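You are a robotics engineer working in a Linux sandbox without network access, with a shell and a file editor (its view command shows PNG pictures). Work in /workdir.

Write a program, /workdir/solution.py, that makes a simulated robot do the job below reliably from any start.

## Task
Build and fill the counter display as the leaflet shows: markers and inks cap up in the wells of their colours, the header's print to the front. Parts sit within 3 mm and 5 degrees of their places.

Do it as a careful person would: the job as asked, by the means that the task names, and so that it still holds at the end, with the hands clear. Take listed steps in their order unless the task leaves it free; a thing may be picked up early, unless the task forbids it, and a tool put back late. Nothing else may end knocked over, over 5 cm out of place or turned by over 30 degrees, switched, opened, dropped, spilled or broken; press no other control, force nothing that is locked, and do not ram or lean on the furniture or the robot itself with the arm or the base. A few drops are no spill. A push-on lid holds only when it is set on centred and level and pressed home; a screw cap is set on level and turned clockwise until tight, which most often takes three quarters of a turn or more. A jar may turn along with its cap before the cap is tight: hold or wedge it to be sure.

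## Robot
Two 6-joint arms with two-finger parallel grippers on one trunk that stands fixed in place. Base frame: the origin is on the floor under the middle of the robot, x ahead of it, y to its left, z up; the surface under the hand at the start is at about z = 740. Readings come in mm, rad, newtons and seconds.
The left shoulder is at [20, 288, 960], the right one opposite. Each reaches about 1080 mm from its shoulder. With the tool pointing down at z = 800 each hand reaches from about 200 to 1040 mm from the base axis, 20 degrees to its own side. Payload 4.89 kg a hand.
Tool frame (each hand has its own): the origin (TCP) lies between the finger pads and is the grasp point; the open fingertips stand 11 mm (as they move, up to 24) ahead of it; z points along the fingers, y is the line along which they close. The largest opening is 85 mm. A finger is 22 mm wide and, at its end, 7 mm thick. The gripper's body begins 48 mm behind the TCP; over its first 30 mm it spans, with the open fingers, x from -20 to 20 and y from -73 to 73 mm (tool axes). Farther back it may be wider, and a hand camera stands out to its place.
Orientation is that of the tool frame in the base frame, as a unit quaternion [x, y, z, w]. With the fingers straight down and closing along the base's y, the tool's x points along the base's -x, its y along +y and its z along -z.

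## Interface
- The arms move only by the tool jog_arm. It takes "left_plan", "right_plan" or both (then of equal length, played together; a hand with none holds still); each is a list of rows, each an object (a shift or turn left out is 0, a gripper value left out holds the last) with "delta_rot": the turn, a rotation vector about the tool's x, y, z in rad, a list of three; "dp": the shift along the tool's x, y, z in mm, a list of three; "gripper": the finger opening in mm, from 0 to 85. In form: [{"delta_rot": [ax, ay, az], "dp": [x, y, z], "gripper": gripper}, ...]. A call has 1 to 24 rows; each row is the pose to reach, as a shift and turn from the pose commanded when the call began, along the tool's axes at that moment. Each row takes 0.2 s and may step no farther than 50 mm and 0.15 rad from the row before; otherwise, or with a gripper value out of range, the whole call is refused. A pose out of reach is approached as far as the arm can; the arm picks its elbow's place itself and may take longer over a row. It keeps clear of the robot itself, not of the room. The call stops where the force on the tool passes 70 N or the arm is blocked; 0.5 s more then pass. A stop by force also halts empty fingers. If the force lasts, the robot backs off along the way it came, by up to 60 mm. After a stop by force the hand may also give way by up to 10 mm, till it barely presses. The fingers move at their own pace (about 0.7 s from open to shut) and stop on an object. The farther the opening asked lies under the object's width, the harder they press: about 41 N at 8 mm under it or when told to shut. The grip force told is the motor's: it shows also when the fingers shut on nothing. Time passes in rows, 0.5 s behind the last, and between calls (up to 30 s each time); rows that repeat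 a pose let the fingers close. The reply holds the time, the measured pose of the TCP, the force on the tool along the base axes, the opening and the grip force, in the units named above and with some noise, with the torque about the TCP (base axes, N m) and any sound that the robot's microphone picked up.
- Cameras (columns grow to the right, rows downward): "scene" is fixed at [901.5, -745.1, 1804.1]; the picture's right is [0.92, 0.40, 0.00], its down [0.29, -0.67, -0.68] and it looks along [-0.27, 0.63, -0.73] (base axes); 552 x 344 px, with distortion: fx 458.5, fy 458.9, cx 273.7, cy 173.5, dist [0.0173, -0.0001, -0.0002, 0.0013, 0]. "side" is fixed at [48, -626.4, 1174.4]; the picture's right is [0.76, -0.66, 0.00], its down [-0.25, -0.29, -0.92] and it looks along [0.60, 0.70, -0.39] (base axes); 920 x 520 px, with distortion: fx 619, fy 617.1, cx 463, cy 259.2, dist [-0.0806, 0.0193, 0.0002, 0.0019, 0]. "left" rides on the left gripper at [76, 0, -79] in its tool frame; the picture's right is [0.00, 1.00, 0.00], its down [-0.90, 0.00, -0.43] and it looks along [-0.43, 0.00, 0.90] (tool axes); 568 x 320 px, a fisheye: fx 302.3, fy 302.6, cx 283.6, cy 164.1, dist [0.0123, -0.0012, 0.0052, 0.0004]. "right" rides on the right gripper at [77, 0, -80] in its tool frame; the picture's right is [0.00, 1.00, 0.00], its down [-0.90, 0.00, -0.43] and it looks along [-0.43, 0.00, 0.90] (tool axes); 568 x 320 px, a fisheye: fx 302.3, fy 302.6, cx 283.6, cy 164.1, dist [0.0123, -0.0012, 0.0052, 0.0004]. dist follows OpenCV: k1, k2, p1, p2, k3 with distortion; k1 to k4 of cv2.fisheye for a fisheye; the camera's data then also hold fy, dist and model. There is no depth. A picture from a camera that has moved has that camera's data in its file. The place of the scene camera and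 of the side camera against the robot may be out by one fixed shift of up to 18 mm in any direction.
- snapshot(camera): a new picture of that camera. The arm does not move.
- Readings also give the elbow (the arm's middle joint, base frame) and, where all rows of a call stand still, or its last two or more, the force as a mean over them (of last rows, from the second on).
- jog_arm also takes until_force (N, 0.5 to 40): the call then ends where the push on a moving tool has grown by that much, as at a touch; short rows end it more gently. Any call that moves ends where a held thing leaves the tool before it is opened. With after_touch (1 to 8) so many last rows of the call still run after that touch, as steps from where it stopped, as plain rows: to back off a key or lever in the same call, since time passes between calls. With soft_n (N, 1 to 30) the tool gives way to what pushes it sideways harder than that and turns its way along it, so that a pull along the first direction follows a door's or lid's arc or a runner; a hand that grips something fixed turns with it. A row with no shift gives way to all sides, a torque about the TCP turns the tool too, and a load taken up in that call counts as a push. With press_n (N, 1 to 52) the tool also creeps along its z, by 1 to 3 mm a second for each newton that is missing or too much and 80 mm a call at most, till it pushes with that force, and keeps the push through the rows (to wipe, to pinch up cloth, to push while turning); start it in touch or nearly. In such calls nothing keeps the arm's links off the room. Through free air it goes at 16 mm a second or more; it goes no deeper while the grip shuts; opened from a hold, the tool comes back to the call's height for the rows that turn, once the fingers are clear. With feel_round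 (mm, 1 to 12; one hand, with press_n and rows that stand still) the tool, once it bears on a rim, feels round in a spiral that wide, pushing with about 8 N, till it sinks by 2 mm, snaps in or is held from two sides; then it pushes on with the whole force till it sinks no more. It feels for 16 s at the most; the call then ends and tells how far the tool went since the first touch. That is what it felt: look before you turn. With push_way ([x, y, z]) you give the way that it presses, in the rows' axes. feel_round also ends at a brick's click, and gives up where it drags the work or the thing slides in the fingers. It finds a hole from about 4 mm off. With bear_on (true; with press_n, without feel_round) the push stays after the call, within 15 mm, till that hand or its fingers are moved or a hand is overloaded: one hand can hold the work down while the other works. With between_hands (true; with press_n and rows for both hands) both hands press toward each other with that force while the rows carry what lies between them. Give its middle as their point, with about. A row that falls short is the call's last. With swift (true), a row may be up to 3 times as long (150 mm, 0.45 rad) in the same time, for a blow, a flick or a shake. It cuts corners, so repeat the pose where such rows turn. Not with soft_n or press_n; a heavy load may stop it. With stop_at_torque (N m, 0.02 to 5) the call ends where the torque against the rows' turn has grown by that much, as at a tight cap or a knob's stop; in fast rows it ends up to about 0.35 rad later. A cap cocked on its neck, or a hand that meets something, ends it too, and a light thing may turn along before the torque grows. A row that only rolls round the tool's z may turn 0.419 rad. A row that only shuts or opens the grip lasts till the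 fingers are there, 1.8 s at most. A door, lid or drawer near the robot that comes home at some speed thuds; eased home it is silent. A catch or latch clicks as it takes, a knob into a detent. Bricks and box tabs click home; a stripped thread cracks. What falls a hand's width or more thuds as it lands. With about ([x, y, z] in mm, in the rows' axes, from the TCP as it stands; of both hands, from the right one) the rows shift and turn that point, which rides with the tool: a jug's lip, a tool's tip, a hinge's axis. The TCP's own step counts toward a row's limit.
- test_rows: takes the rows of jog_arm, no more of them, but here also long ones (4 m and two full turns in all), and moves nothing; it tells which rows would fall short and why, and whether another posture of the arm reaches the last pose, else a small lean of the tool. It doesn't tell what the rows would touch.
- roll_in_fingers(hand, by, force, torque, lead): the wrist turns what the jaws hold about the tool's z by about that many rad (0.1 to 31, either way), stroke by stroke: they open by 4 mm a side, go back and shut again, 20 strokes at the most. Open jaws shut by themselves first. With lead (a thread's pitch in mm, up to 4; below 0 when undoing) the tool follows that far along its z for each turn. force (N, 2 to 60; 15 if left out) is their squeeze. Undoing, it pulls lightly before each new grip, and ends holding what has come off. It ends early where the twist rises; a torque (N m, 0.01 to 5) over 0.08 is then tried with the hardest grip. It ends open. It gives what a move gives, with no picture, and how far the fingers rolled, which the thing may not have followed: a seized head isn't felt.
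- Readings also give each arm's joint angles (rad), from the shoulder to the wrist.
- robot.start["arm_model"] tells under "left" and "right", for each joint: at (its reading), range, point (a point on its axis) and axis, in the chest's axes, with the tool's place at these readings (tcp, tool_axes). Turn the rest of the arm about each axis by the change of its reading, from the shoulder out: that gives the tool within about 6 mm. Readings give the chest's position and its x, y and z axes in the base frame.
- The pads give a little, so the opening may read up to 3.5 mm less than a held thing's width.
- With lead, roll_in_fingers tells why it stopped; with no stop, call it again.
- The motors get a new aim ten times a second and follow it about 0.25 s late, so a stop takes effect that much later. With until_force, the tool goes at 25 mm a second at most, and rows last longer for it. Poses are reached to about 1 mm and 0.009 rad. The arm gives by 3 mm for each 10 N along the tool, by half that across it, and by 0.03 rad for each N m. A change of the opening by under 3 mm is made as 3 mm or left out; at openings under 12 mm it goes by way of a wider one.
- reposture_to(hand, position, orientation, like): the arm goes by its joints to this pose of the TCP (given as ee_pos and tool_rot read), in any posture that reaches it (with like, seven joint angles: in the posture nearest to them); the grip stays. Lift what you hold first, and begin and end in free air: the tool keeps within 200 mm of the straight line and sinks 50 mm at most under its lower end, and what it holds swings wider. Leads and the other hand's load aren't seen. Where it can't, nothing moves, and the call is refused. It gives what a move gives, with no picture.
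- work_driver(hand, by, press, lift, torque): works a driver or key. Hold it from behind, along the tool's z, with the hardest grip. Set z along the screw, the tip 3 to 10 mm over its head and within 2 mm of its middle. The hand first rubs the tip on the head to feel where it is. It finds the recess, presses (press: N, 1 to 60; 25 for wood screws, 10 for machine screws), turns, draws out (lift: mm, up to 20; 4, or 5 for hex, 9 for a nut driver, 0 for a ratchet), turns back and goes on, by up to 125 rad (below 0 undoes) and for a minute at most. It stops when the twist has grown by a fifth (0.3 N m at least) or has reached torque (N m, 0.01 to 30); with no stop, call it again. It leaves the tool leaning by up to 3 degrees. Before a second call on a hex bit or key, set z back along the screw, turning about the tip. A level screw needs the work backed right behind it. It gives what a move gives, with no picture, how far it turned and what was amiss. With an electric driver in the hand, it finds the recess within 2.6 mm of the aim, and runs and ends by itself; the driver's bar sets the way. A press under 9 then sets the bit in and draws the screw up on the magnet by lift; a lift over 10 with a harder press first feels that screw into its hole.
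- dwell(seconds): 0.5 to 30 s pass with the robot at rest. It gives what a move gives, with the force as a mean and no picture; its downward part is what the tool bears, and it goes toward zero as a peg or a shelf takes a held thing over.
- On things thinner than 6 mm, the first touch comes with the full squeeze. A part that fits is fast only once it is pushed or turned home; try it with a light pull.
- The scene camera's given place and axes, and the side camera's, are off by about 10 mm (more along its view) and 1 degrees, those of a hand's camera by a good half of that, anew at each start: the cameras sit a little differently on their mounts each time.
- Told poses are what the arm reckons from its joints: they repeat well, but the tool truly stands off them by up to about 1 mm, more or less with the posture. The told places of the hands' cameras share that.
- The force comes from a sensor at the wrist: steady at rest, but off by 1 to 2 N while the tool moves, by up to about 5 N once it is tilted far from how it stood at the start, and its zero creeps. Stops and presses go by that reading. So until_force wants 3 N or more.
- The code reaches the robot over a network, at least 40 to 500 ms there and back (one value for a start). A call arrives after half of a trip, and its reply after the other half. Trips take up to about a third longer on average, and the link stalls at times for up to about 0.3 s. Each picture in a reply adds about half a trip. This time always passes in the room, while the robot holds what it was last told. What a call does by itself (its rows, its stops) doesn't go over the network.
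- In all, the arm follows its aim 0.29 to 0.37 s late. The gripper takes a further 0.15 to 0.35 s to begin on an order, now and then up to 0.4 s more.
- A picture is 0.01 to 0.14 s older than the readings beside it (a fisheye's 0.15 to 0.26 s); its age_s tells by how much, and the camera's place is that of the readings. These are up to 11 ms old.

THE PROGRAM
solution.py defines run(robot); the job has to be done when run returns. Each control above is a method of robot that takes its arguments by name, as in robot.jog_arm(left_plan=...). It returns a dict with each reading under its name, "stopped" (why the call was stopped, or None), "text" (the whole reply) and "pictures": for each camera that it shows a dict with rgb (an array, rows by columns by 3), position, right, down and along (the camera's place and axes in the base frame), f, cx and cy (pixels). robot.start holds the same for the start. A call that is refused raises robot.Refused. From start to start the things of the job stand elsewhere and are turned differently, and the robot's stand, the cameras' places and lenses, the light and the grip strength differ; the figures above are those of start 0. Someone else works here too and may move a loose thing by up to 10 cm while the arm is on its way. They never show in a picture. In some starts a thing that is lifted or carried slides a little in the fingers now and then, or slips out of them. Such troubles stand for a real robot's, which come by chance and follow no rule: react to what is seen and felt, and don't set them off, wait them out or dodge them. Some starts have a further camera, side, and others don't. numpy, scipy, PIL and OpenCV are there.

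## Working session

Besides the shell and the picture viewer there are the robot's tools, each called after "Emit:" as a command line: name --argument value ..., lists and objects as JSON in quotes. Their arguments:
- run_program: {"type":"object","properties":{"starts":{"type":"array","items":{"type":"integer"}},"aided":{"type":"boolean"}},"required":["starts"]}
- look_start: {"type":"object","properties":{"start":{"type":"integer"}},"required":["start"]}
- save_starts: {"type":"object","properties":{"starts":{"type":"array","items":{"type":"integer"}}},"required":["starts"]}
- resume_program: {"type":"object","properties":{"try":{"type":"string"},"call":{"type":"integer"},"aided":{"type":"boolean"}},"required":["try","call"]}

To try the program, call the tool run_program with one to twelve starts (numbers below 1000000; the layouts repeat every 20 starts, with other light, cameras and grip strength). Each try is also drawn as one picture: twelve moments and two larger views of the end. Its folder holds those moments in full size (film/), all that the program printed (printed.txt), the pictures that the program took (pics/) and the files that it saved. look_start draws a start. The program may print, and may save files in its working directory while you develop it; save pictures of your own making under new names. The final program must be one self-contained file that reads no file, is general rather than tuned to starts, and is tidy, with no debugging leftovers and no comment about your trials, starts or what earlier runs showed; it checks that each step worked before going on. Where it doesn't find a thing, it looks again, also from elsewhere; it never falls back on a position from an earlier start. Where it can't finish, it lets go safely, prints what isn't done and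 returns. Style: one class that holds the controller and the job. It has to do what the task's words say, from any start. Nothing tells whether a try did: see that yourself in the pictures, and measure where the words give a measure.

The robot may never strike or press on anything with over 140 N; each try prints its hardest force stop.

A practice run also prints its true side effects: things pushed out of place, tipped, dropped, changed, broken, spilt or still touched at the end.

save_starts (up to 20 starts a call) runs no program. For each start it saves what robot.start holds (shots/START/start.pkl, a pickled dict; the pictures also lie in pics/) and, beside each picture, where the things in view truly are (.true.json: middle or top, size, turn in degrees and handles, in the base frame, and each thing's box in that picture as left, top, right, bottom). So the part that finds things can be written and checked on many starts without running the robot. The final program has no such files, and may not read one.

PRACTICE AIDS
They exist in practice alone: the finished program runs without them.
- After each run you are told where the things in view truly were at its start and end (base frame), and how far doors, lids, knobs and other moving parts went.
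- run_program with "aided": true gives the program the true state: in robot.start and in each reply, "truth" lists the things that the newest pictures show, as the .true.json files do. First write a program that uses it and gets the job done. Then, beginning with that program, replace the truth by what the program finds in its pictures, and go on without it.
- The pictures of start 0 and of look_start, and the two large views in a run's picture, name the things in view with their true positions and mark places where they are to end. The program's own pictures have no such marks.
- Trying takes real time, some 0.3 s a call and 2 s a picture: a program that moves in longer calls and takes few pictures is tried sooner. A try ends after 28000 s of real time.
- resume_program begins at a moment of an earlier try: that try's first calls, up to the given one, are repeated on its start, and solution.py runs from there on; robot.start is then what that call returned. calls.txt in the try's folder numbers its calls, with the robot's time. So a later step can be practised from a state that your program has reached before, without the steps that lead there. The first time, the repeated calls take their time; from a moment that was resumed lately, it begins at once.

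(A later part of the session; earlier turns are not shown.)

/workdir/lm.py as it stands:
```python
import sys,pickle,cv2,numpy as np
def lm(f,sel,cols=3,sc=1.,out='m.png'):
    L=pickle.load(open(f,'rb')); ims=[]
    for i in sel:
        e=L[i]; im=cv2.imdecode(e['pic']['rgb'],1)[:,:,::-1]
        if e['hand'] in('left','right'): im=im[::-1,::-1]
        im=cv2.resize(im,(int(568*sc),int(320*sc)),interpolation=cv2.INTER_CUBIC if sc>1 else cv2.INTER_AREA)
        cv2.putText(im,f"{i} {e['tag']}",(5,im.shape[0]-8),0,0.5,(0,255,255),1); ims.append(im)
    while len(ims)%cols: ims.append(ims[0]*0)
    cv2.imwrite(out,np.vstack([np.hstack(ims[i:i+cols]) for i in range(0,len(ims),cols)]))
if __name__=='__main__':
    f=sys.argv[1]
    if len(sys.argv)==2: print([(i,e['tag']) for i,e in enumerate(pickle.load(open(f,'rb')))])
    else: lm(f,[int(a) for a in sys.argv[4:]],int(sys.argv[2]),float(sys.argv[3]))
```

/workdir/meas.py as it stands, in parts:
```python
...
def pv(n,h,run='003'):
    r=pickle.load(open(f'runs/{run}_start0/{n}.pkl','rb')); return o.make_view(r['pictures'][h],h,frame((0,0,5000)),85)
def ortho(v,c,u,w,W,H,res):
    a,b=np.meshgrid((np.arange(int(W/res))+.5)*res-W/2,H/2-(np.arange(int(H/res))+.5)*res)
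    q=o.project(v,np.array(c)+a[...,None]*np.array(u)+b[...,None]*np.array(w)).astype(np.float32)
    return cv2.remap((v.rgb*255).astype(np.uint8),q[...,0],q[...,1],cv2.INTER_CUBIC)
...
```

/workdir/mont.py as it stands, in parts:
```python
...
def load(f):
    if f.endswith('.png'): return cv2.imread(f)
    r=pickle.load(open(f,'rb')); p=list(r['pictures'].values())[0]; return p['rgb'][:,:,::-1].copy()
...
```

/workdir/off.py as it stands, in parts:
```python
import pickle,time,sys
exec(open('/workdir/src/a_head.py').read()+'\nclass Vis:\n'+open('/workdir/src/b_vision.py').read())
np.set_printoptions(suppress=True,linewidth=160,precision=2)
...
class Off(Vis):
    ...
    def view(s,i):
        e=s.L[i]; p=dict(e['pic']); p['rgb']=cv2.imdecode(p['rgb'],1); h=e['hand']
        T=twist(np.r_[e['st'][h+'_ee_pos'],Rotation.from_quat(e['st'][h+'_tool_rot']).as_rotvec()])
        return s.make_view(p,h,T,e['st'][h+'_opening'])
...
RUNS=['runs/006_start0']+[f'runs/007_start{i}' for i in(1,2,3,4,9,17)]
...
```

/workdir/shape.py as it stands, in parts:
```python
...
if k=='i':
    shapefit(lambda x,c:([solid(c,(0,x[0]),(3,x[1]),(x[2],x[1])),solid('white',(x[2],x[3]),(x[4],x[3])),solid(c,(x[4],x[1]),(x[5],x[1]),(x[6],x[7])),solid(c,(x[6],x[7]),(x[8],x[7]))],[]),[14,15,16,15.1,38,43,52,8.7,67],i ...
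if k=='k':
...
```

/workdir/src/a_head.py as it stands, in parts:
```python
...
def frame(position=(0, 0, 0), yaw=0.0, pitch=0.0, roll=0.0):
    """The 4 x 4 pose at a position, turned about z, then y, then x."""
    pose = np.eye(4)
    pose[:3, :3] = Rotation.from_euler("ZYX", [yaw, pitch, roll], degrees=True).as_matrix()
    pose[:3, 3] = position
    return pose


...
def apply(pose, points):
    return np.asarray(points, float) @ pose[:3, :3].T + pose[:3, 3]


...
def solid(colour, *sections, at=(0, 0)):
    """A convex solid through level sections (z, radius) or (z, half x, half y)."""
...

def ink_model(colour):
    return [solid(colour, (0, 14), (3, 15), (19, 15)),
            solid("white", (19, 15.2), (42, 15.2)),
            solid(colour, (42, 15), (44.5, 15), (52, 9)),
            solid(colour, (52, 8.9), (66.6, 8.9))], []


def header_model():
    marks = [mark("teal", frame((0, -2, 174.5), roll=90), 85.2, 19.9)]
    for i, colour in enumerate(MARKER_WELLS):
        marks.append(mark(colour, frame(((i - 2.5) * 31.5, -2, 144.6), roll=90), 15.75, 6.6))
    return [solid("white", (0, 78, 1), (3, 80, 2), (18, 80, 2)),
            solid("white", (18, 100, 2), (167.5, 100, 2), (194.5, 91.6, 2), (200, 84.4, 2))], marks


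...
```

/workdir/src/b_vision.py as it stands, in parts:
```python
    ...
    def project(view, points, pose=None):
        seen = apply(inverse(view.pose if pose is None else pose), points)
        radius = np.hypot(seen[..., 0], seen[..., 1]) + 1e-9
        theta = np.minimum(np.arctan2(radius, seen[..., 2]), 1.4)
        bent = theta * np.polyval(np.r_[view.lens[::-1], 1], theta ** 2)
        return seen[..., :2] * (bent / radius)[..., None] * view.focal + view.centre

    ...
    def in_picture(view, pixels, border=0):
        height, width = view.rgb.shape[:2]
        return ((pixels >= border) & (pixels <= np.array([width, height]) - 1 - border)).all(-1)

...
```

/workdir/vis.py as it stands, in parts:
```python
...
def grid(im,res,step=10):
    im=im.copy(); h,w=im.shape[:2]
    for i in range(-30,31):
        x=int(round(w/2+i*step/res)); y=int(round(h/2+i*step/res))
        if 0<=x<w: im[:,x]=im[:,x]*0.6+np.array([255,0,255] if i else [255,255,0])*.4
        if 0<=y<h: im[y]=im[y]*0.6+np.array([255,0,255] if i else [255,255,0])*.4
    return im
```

View /workdir/start0/pics/000_scene.png

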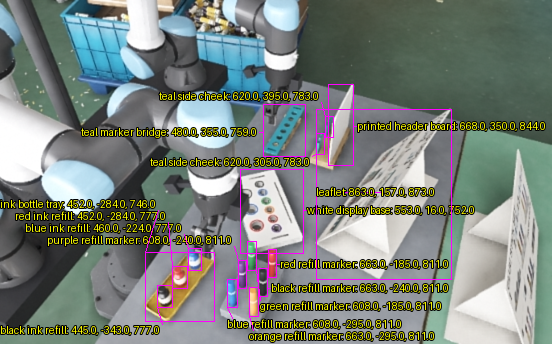

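```bash
cd /workdir && cat meas.py mont.py; python lm.py runs/007_start1/log.pkl | head -c 2500; echo; ls runs runs/007_start1 shots/0 shots/0/*; python -c "
import json,glob
f=sorted(glob.glob('shots/0/**/*.true.json',recursive=True))
print(f)
d=json.load(open(f[-2]))
print(json.dumps(d)[:5000])
"
```

```text
from off import *
from vis import grid
o=Off('runs/006_start0/log.pkl'); o.mount=pickle.load(open('runs/006_start0/mount.pkl','rb'))
def pv(n,h,run='003'):
    r=pickle.load(open(f'runs/{run}_start0/{n}.pkl','rb')); return o.make_view(r['pictures'][h],h,frame((0,0,5000)),85)
def ortho(v,c,u,w,W,H,res):
    a,b=np.meshgrid((np.arange(int(W/res))+.5)*res-W/2,H/2-(np.arange(int(H/res))+.5)*res)
    q=o.project(v,np.array(c)+a[...,None]*np.array(u)+b[...,None]*np.array(w)).astype(np.float32)
    return cv2.remap((v.rgb*255).astype(np.uint8),q[...,0],q[...,1],cv2.INTER_CUBIC)
if __name__=='__main__':
    a=ortho(pv('m1','right'),[607.7,-239.7,824],[0,-1,0],UP,40,140,.2)
    b=ortho(pv('i1','right'),[452.2,-283.5,784],[0,-1,0],UP,50,140,.2)
    c=ortho(pv('k2','left'),[665.3,351,904],[0,-1,0],UP,220,140,.2)
    cv2.imwrite('m.png',np.hstack([grid(a,.2),grid(b,.2),grid(c,.2)])[:,:,::-1])
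import sys,pickle,cv2,numpy as np
def load(f):
    if f.endswith('.png'): return cv2.imread(f)
    r=pickle.load(open(f,'rb')); p=list(r['pictures'].values())[0]; return p['rgb'][:,:,::-1].copy()
def mont(fs,cols,sc,flip=True,out='m.png'):
    ims=[]
    for f in fs:
        im=load(f)
        if flip: im=im[::-1,::-1].copy()
        im=cv2.resize(im,None,fx=sc,fy=sc,interpolation=cv2.INTER_CUBIC if sc>1 else cv2.INTER_AREA)
        cv2.putText(im,f.split('/')[-1][:-4],(5,20),0,0.6,(0,255,255),2); ims.append(im)
    while len(ims)%cols: ims.append(ims[0]*0)
    cv2.imwrite(out,np.vstack([np.hstack(ims[i:i+cols]) for i in range(0,len(ims),cols)]))
if __name__=='__main__':
    mont(sys.argv[3:],int(sys.argv[1]),float(sys.argv[2]))
[(0, 'survey:over'), (1, 'survey:cal'), (2, 'survey:cal'), (3, 'survey:cal'), (4, 'survey:cal'), (5, 'survey:cal'), (6, 'survey:side'), (7, 'survey:side'), (8, 'survey:over'), (9, 'survey:cal'), (10, 'survey:cal'), (11, 'survey:cal'), (12, 'survey:cal'), (13, 'survey:cal'), (14, 'survey:side'), (15, 'survey:side'), (16, 'cheek0:pre'), (17, 'cheek0:at'), (18, 'cheek0:lift'), (19, 'cheek0:hover'), (20, 'cheek0:after'), (21, 'cheek1:pre'), (22, 'cheek1:at'), (23, 'cheek1:lift'), (24, 'cheek1:hover'), (25, 'cheek1:after'), (26, 'teal marker bridge:pre'), (27, 'teal marker bridge:at'), (28, 'teal marker bridge:lift'), (29, 'teal marker bridge:hover'), (30, 'teal marker bridge:after'), (31, 'black refill marker:pre'), (32, 'black refill marker:at'), (33, 'black refill marker:lift'), (34, 'black refill marker:hover'), (35, 'black refill marker:after'), (36, 'blue refill marker:pre'), (37, 'blue refill marker:at'), (38, 'blue refill marker:lift'), (39, 'blue refill marker:hover'), (40, 'blue refill marker:after'), (41, 'green refill marker:pre'), (42, 'green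 refill marker:at'), (43, 'green refill marker:lift'), (44, 'green refill marker:hover'), (45, 'green refill marker:after'), (46, 'orange refill marker:pre'), (47, 'orange refill marker:at'), (48, 'orange refill marker:lift'), (49, 'orange refill marker:hover'), (50, 'orange refill marker:after'), (51, 'red refill marker:pre'), (52, 'red refill marker:at'), (53, 'red refill marker:lift'), (54, 'red refill marker:hover'), (55, 'red refill marker:after'), (56, 'purple refill marker:pre'), (57, 'purple refill marker:at'), (58, 'purple refill marker:lift'), (59, 'purple refill marker:hover'), (60, 'purple refill marker:after'), (61, 'black ink refill:pre'), (62, 'black ink refill:at'), (63, 'black ink refill:lift'), (64, 'black ink refill:hover'), (65, 'black ink refill:after'), (66, 'blue ink refill:pre'), (67, 'blue ink refill:at'), (68, 'blue ink refill:lift'), (69, 'blue ink refill:hover'), (70, 'blue ink refill:after'), (71, 'red ink refill:pre'), (72, 'red ink refill:at'), (73, 'red ink refill:lift'), (74, 'red ink refill:hover'), (75, 'red ink refill:after'), (76, 'printed header board:pre'), (77, 'printed header board:at'), (78, 'printed header board:lift'), (79, 'printed header board:hover'), (80, 'printed header board:miss'), (81, 'printed header board:after'), (82, 'printed header board:end')]

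shots/0/start.pkl

runs:
002_start0
003_start0
004_start0
005_start0
006_start0
007_start1
007_start17
007_start2
007_start3
007_start4
007_start9

runs/007_start1:
calls.txt
film
film.png
log.pkl
mount.pkl
pics
printed.txt
solution.py

shots/0:
pics
start.pkl

shots/0/pics:
000_left.json
000_left.png
000_left.true.json
000_right.json
000_right.png
000_right.true.json
000_scene.json
000_scene.png
000_scene.true.json
000_side.json
000_side.png
000_side.true.json
['shots/0/pics/000_left.true.json', 'shots/0/pics/000_right.true.json', 'shots/0/pics/000_scene.true.json', 'shots/0/pics/000_side.true.json']
{"time_s": 0.0, "things": [{"name": "white display base", "centre": [553.0, 16.0, 752.0], "size": [260.0, 140.0, 24.0], "yaw": -49.0, "tilt": 0, "foot_top_z": [740.0, 764.0], "box": [240, 169, 303, 253]}, {"name": "teal side cheek", "centre": [620.0, 395.0, 783.0], "size": [50.0, 6.0, 78.0], "yaw": -90.0, "tilt": 0, "foot_top_z": [744.0, 822.0], "box": [325, 116, 333, 137]}, {"name": "teal side cheek", "centre": [620.0, 305.0, 783.0], "size": [50.0, 6.0, 78.0], "yaw": -90.0, "tilt": 0, "foot_top_z": [744.0, 822.0], "box": [316, 133, 324, 154]}, {"name": "printed header board", "centre": [668.0, 350.0, 844.0], "size": [200.0, 4.0, 200.0], "yaw": -90.0, "tilt": 1, "foot_top_z": [744.0, 944.0], "box": [328, 84, 353, 165]}, {"name": "teal marker bridge", "centre": [480.0, 355.0, 759.0], "size": [256.0, 48.0, 6.0], "yaw": -90.0, "tilt": 0, "foot_top_z": [756.0, 762.0], "box": [263, 104, 305, 156]}, {"name": "black refill marker", "centre": [663.0, -240.0, 811.0], "size": [19.0, 19.0, 135.0], "yaw": -90.0, "tilt": 0, "foot_top_z": [744.0, 879.0], "box": [258, 268, 267, 296]}, {"name": "blue refill marker", "centre": [608.0, -295.0, 811.0], "size": [19.0, 19.0, 135.0], "yaw": -90.0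, "tilt": 0, "foot_top_z": [744.0, 879.0], "box": [227, 279, 237, 307]}, {"name": "green refill marker", "centre": [608.0, -185.0, 811.0], "size": [19.0, 19.0, 135.0], "yaw": -90.0, "tilt": 0, "foot_top_z": [744.0, 879.0], "box": [247, 241, 256, 270]}, {"name": "orange refill marker", "centre": [663.0, -295.0, 811.0], "size": [19.0, 19.0, 135.0], "yaw": -90.0, "tilt": 0, "foot_top_z": [744.0, 879.0], "box": [249, 287, 258, 316]}, {"name": "red refill marker", "centre": [663.0, -185.0, 811.0], "size": [19.0, 19.0, 135.0], "yaw": -90.0, "tilt": 0, "foot_top_z": [744.0, 879.0], "box": [268, 249, 276, 277]}, {"name": "purple refill marker", "centre": [608.0, -240.0, 811.0], "size": [19.0, 19.0, 135.0], "yaw": -90.0, "tilt": 0, "foot_top_z": [744.0, 879.0], "box": [238, 260, 246, 288]}, {"name": "black ink refill", "centre": [445.0, -343.0, 777.0], "size": [30.0, 30.0, 67.0], "yaw": -97.0, "tilt": 0, "foot_top_z": [744.0, 811.0], "box": [157, 285, 172, 307]}, {"name": "blue ink refill", "centre": [460.0, -224.0, 777.0], "size": [30.0, 30.0, 67.0], "yaw": -97.0, "tilt": 0, "foot_top_z": [744.0, 811.0], "box": [188, 248, 201, 270]}, {"name": "red ink refill", "centre": [452.0, -284.0, 777.0], "size": [30.0, 30.0, 67.0], "yaw": -97.0, "tilt": 0, "foot_top_z": [744.0, 811.0], "box": [172, 266, 187, 288]}, {"name": "leaflet", "centre": [863.0, 157.0, 873.0], "size": [420.0, 193.0, 265.0], "yaw": -101.0, "tilt": 0, "foot_top_z": [740.0, 1005.0], "box": [316, 109, 451, 279]}, {"name": "ink bottle tray", "centre": [452.0, -284.0, 746.0], "size": [200.0, 75.0, 12.0], "yaw": -97.0, "tilt": 0, "foot_top_z": [740.0, 752.0], "box": [145, 252, 214, 321]}]}
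```

```bash
cd /workdir && python lm.py runs/007_start1/log.pkl 3 1 0 6 7 8 14 15 16 26 31 61 76 82
```

```text
(no output)
```

View /workdir/m.png

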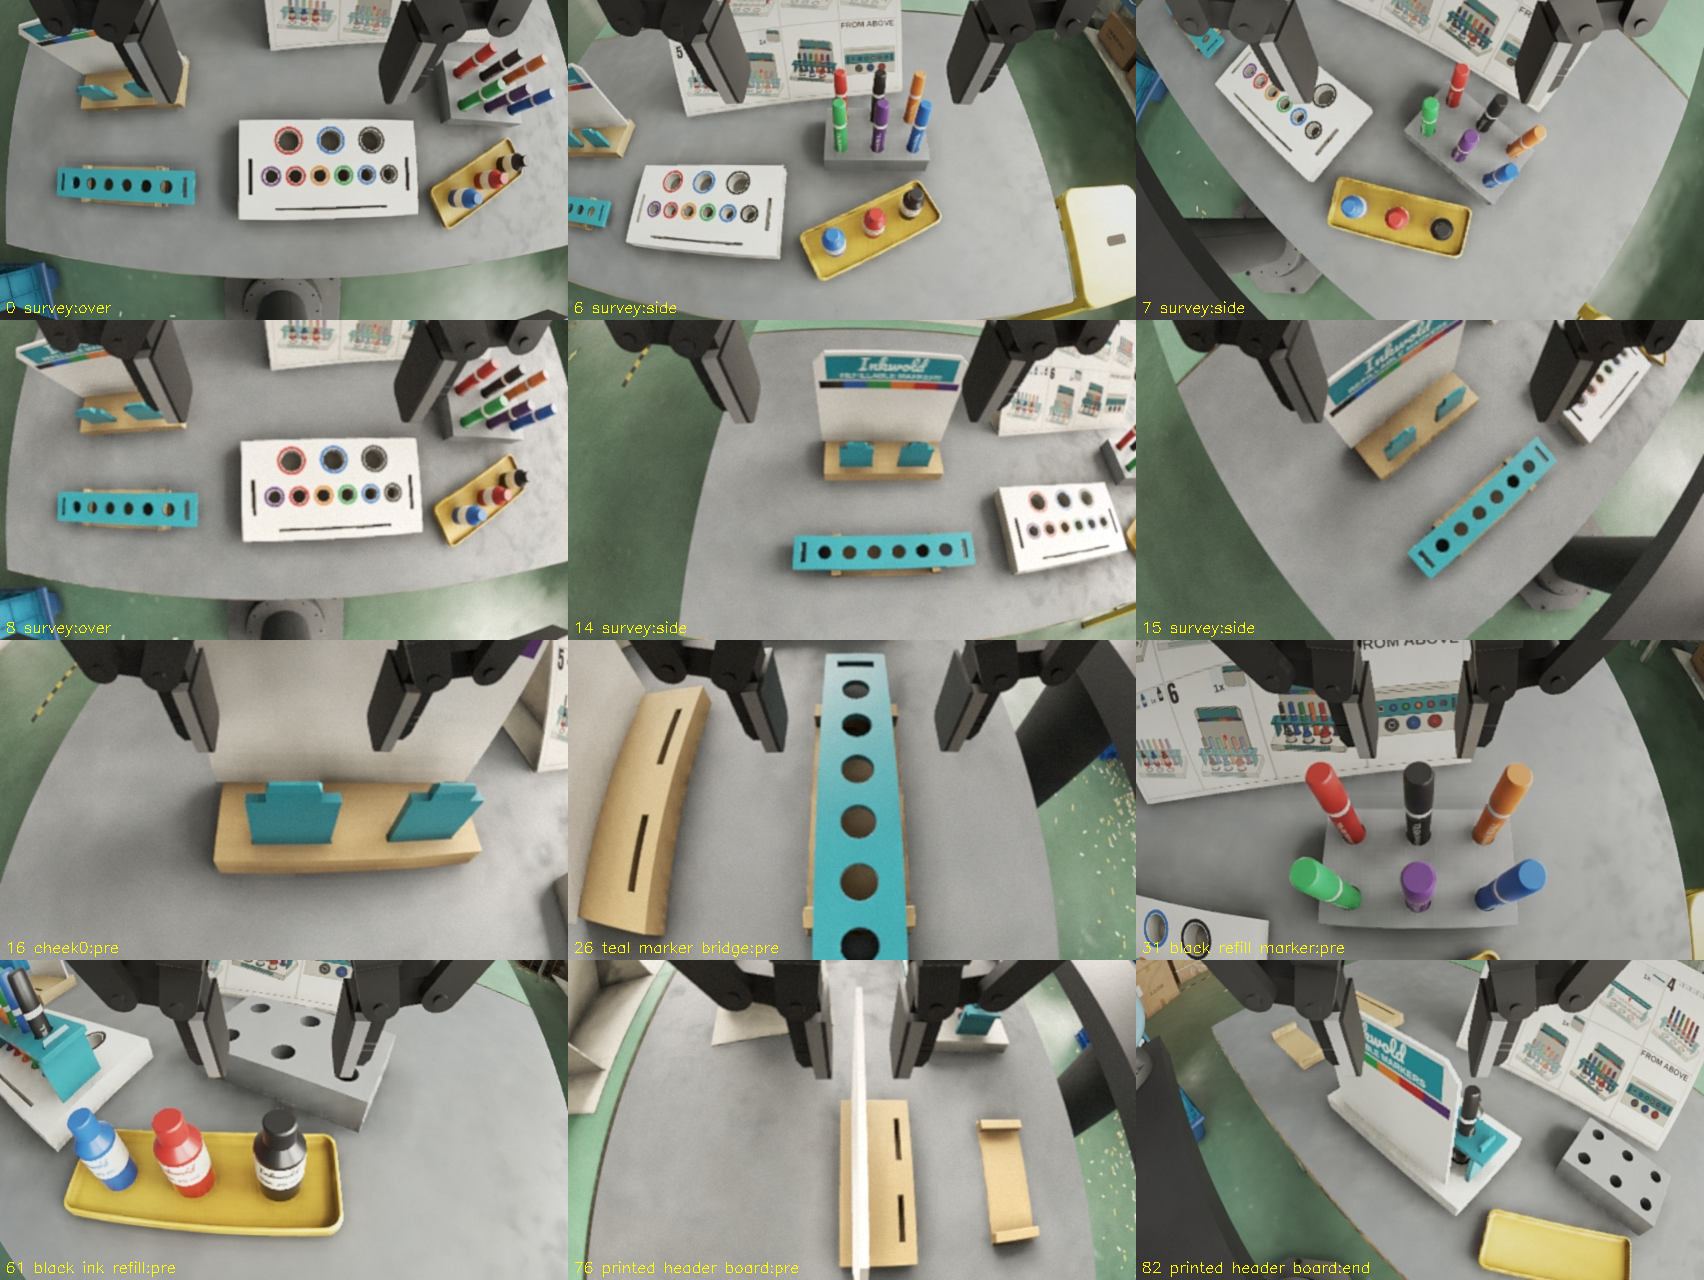

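```bash
cd /workdir && cat > solution.py <<'E'
import numpy as np, time
from scipy.spatial.transform import Rotation as Rot
def tool(yaw,pitch=0,roll=0):
    return Rot.from_euler('ZYX',[yaw,pitch,roll],degrees=True).as_matrix()@np.diag([-1.,1,-1])
def run(robot):
    s=robot.start
    print([ (j['range']) for j in s['arm_model']['right']['joints']] if 'joints' in s['arm_model']['right'] else s['arm_model']['right'])
    p0=np.array(s['right_ee_pos']); R0=Rot.from_quat(s['right_tool_rot']).as_matrix()
    def test(*ws):
        rows=[dict(dp=list(R0.T@(np.array(w[:3])-p0)),delta_rot=list(Rot.from_matrix(R0.T@tool(*w[3:])).as_rotvec())) for w in ws]
        t=time.time()
        try: r=robot.test_rows(right_plan=rows); print(round(time.time()-t,2),{k:v for k,v in r.items()})
        except robot.Refused as e: print('refused',e)
    test((450,-300,950,0,0),(450,-300,800,0,-15))
    test((352,-450,950,0,-15),(352,-450,797,0,-15),(500,-300,950,0,0))
    test((500,0,950,90,0),(500,0,950,180,0),(500,0,950,210,0),(500,0,950,260,0))
    test((500,-300,950,-90,0),(500,-300,950,-160,0),(500,-300,950,-70,0),(500,-300,950,20,0),(500,-300,950,110,0),(500,-300,950,170,0),(500,-300,950,80,0),(500,-300,950,-10,0),(500,-300,950,-100,0),(500,-300,950,-160,0))
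    print({k:v for k,v in s['pictures']['left'].items() if k!='rgb'})
E
```

```text
(no output)
```

Emit:
run_program --starts '[4]'

```text
start 4: the program ran to its end; ended at 1 s after 4 calls; force stops 0; side effects: none; picture: runs/008_start4/film.png
truly, at the start (base frame, mm): white display base middle [429.0, -118.0, 752.0], turned 8.0 degrees; teal side cheek middle [470.0, 245.0, 783.0], turned -90.0 degrees; teal side cheek middle [470.0, 155.0, 783.0], turned -90.0 degrees; printed header board middle [518.0, 200.0, 844.0], turned -90.0 degrees; teal marker bridge middle [330.0, 205.0, 759.0], turned -90.0 degrees; black refill marker middle [513.0, -390.0, 811.0], turned -90.0 degrees; blue refill marker middle [458.0, -445.0, 811.0], turned -90.0 degrees; green refill marker middle [458.0, -335.0, 811.0], turned -90.0 degrees; orange refill marker middle [513.0, -445.0, 811.0], turned -90.0 degrees; red refill marker middle [513.0, -335.0, 811.0], turned -90.0 degrees; purple refill marker middle [458.0, -390.0, 811.0], turned -90.0 degrees; black ink refill middle [352.0, -450.0, 777.0], turned -97.0 degrees; blue ink refill middle [367.0, -331.0, 777.0], turned -97.0 degrees; red ink refill middle [359.0, -391.0, 777.0], turned -97.0 degrees; ink bottle tray middle [359.0, -391.0, 746.0], turned -97.0 degrees; leaflet middle [759.0, -150.0, 873.0], turned -96.0 degrees
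truly, at the end (base frame, mm): white display base middle [429.0, -118.0, 752.0], turned 8.0 degrees; teal side cheek middle [470.0, 245.0, 783.0], turned -90.0 degrees; teal side cheek middle [470.0, 155.0, 783.0], turned -90.0 degrees; printed header board middle [518.0, 200.0, 844.0], turned -90.0 degrees; teal marker bridge middle [330.0, 205.0, 759.0], turned -90.0 degrees; black refill marker middle [513.0, -390.0, 811.0], turned -90.0 degrees; blue refill marker middle [458.0, -445.0, 811.0], turned -90.0 degrees; green refill marker middle [458.0, -335.0, 811.0], turned -90.0 degrees; orange refill marker middle [513.0, -445.0, 811.0], turned -90.0 degrees; red refill marker middle [513.0, -335.0, 811.0], turned -90.0 degrees; purple refill marker middle [458.0, -390.0, 811.0], turned -90.0 degrees; black ink refill middle [352.0, -450.0, 777.0], turned -97.0 degrees; blue ink refill middle [367.0, -331.0, 777.0], turned -97.0 degrees; red ink refill middle [359.0, -391.0, 777.0], turned -97.0 degrees; ink bottle tray middle [359.0, -391.0, 746.0], turned -97.0 degrees; leaflet middle [759.0, -150.0, 873.0], turned -96.0 degrees
{'at': [-0.37245, -0.22427, 0.0, 2.10469, 1.88024, 1.57045, -0.3728], 'range': [[-2.96706, 2.96706], [-1.65806, 1.95477], [0.0, 0.0], [0.03491, 2.86234], [-1.15192, 4.76475], [-2.96706, 2.96706], [-3.05433, 3.05433]], 'point': [[60.0, -420.0, 0.0], [110.2, -291.5, 0.0], [110.2, -291.5, 0.0], [-25.5, -379.1, 414.4], [322.3, -514.9, 294.9], [368.5, -396.7, 294.9], [461.6, -433.0, 194.8]], 'axis': [[0.0, 0.0, 1.0], [0.3639, 0.9315, 0.0], [0.0, 0.0, 0.0], [0.3639, 0.9315, 0.0], [-0.3639, -0.9315, 0.0], [-0.9315, 0.3639, 0.0003], [-0.0001, 0.0004, -1.0]], 'slides': [False, False, False, False, False, False, False], 'tcp': [461.6, -432.9, 52.8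], 'tool_axes': [[-1.0, -0.0004, 0.0001], [-0.0004, 1.0, 0.0004], [-0.0001, 0.0004, -1.0]]}
0.18 {'stopped': None, 'text': 'every row is in reach', 'every row is in reach': '', 'pictures': {}}
0.2 {'stopped': None, 'text': "right hand would fall short: row 2, 3 (row 2: the arm would meet the robot's body; short by 73.0 mm and 0.0 rad; another posture of the arm reaches the last pose)", 'right hand would fall short': "row 2, 3 (row 2: the arm would meet the robot's body; short by 73.0 mm and 0.0 rad; another posture of the arm reaches the last pose)", 'pictures': {}}
1.41 {'stopped': None, 'text': 'right hand would fall short: row 1, 2, 3, 4 (row 1: the arm would meet the other arm; short by 136.0 mm and 0.489 rad; no clear posture reaches the last pose from here; it does with the tool turned by [0.297, -0.436, 0.0] rad about the base axes)', 'right hand would fall short': 'row 1, 2, 3, 4 (row 1: the arm would meet the other arm; short by 136.0 mm and 0.489 rad; no clear posture reaches the last pose from here; it does with the tool turned by [0.297, -0.436, 0.0] rad about the base axes)', 'pictures': {}}
0.26 {'stopped': None, 'text': 'every row is in reach', 'every row is in reach': '', 'pictures': {}}
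{'position': array([ 396.9,  -19.7, 1195. ]), 'right': array([-0.0035,  1.    ,  0.0011]), 'down': array([0.9037, 0.0028, 0.428 ]), 'along': array([ 0.428 ,  0.0025, -0.9037]), 'f': 302.3, 'cx': 283.6, 'cy': 164.1, 'fy': 302.6, 'dist': array([ 0.0123, -0.0012,  0.0052,  0.0004]), 'model': 'fisheye', 'age_s': 0.171}
```

```bash
cd /workdir && sed -i 's/\[14,15,16,15.1,38,43,52,8.7,67\]/[14,15,19,15.2,42,44.5,52,8.9,66.6]/' shape.py && time python shape.py i; cat > /tmp/crop.py <<'E'
import sys; sys.path.insert(0,'/workdir')
from meas import *
b=ortho(pv('i1','right'),[452.2,-283.5,784],[0,-1,0],UP,50,90,.1)
cv2.imwrite('m.png',grid(b,.1)[:,:,::-1])
E
python /tmp/crop.py
```

```text
[14.19 15.   19.79 15.19 42.02 44.91 51.93  8.93 65.99] share 0.556
[14.21 14.99 20.13 15.2  42.09 45.23 52.    8.93 65.92] share 0.735
[14.2  15.01 20.32 15.22 42.24 45.37 52.19  8.93 65.98] share 0.751
[14.19 15.02 20.42 15.23 42.34 45.42 52.42  8.93 66.02] share 0.755
sd [0.08 0.03 0.1  0.03 0.09 0.13 0.3  0.02 0.09]
real	0m7.621s
user	0m7.304s
sys	0m0.384s
```

View /workdir/m.png

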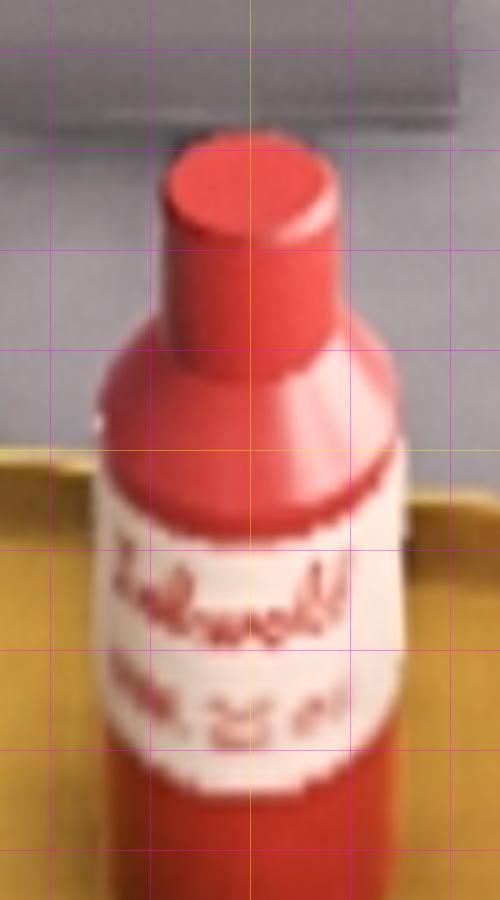

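```bash
cd /workdir && python - <<'E'
import re
s=open('src/a_head.py').read()
a=s.index('def ink_model'); b=s.index('def header_model')
s=s[:a]+'''def ink_model(colour):
    return [solid(colour, (0, 14.2), (3, 15), (20.4, 15)),
            solid("white", (20.4, 15.2), (42.3, 15.2)),
            solid(colour, (42.3, 15), (45.4, 15), (52.4, 8.9)),
            solid(colour, (52.4, 8.9), (66, 8.9))], []


'''+s[b:]
open('src/a_head.py','w').write(s)
E
cat > hsv.py <<'E'
from off import *
def tp(t): return frame((*t['centre'][:2],t['foot_top_z'][0]),t['yaw'])
import collections
D=collections.defaultdict(list)
for f in RUNS:
    o=Off(f+'/log.pkl'); o.mount=pickle.load(open(f+'/mount.pkl','rb'))
    for i,e in enumerate(o.L):
        if e['tag']!='survey:side': continue
        v=o.view(i)
        g=np.stack([*np.meshgrid(np.arange(300,700,10),np.arange(-450,450,10)),np.full((90,40),740)],-1).reshape(-1,3); q=o.project(v,g); q=q[o.in_picture(v,q)].round().astype(int)
        grey=np.median(v.rgb[q[:,1],q[:,0]],0); D['grey'].append(grey)
        hsv=cv2.cvtColor(v.rgb/grey,cv2.COLOR_RGB2HSV)
        for n,t in e['truth'].items():
            if ('marker' in n and 'bridge' not in n) and e['hand']=='right': P=[(0,0,z) for z in (110,120,130)]; c=n.split()[0]
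            elif 'ink refill' in n and e['hand']=='right': P=[(0,0,z) for z in (50,55,62)]; c=n.split()[0]
            elif 'cheek' in n and e['hand']=='left': P=[(x,0,z) for x in(-10,0,10) for z in (35,55)]; c='teal'
            elif 'bridge' in n and e['hand']=='left': P=[(x,y,6) for x in(-100,0,100) for y in (-17,17)]; c='teal'
            elif 'tray' in n and e['hand']=='right': P=[(x,y,4) for x in(-90,-30,30,90) for y in (-25,25)]; c='tray'
            else: continue
            q=o.project(v,apply(tp(t),P)); q=q[o.in_picture(v,q)].round().astype(int); D[c]+=list(hsv[q[:,1],q[:,0]])
for c,x in D.items():
    x=np.array(x)
    if c=='red': x[:,0]=(x[:,0]+180)%360-180
    print(c,len(x),np.percentile(x,[3,15,50,85,97],axis=0).T.round(2).tolist())
E
python hsv.py
```

```text
grey 28 [[0.44, 0.51, 0.57, 0.62, 0.68], [0.47, 0.51, 0.58, 0.63, 0.68], [0.45, 0.5, 0.57, 0.65, 0.68]]
black 81 [[0.2, 12.43, 276.92, 355.14, 357.51], [0.02, 0.04, 0.06, 0.11, 0.23], [0.2, 0.3, 0.41, 0.58, 0.66]]
blue 84 [[206.9, 208.75, 210.23, 216.56, 220.32], [0.52, 0.59, 0.64, 0.68, 0.71], [0.66, 1.14, 1.39, 1.51, 1.78]]
green 42 [[133.7, 136.42, 138.63, 140.67, 142.5], [0.4, 0.52, 0.58, 0.6, 0.61], [0.66, 1.05, 1.27, 1.4, 1.51]]
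orange 42 [[18.33, 20.77, 28.76, 32.9, 37.15], [0.52, 0.55, 0.65, 0.73, 0.75], [0.78, 1.05, 1.45, 1.69, 1.81]]
red 82 [[-23.67, 2.1, 3.21, 3.68, 3.89], [0.28, 0.61, 0.66, 0.72, 0.74], [0.49, 1.21, 1.47, 1.53, 1.8]]
purple 42 [[273.82, 277.14, 279.13, 281.15, 282.72], [0.35, 0.42, 0.45, 0.48, 0.5], [0.42, 0.76, 1.03, 1.18, 1.35]]
tray 111 [[26.57, 37.46, 41.66, 44.62, 47.27], [0.4, 0.6, 0.65, 0.68, 0.7], [0.62, 0.98, 1.26, 1.43, 1.69]]
teal 252 [[178.78, 184.98, 187.05, 189.15, 190.75], [0.27, 0.41, 0.57, 0.63, 0.65], [0.49, 0.65, 0.87, 1.17, 1.35]]
```

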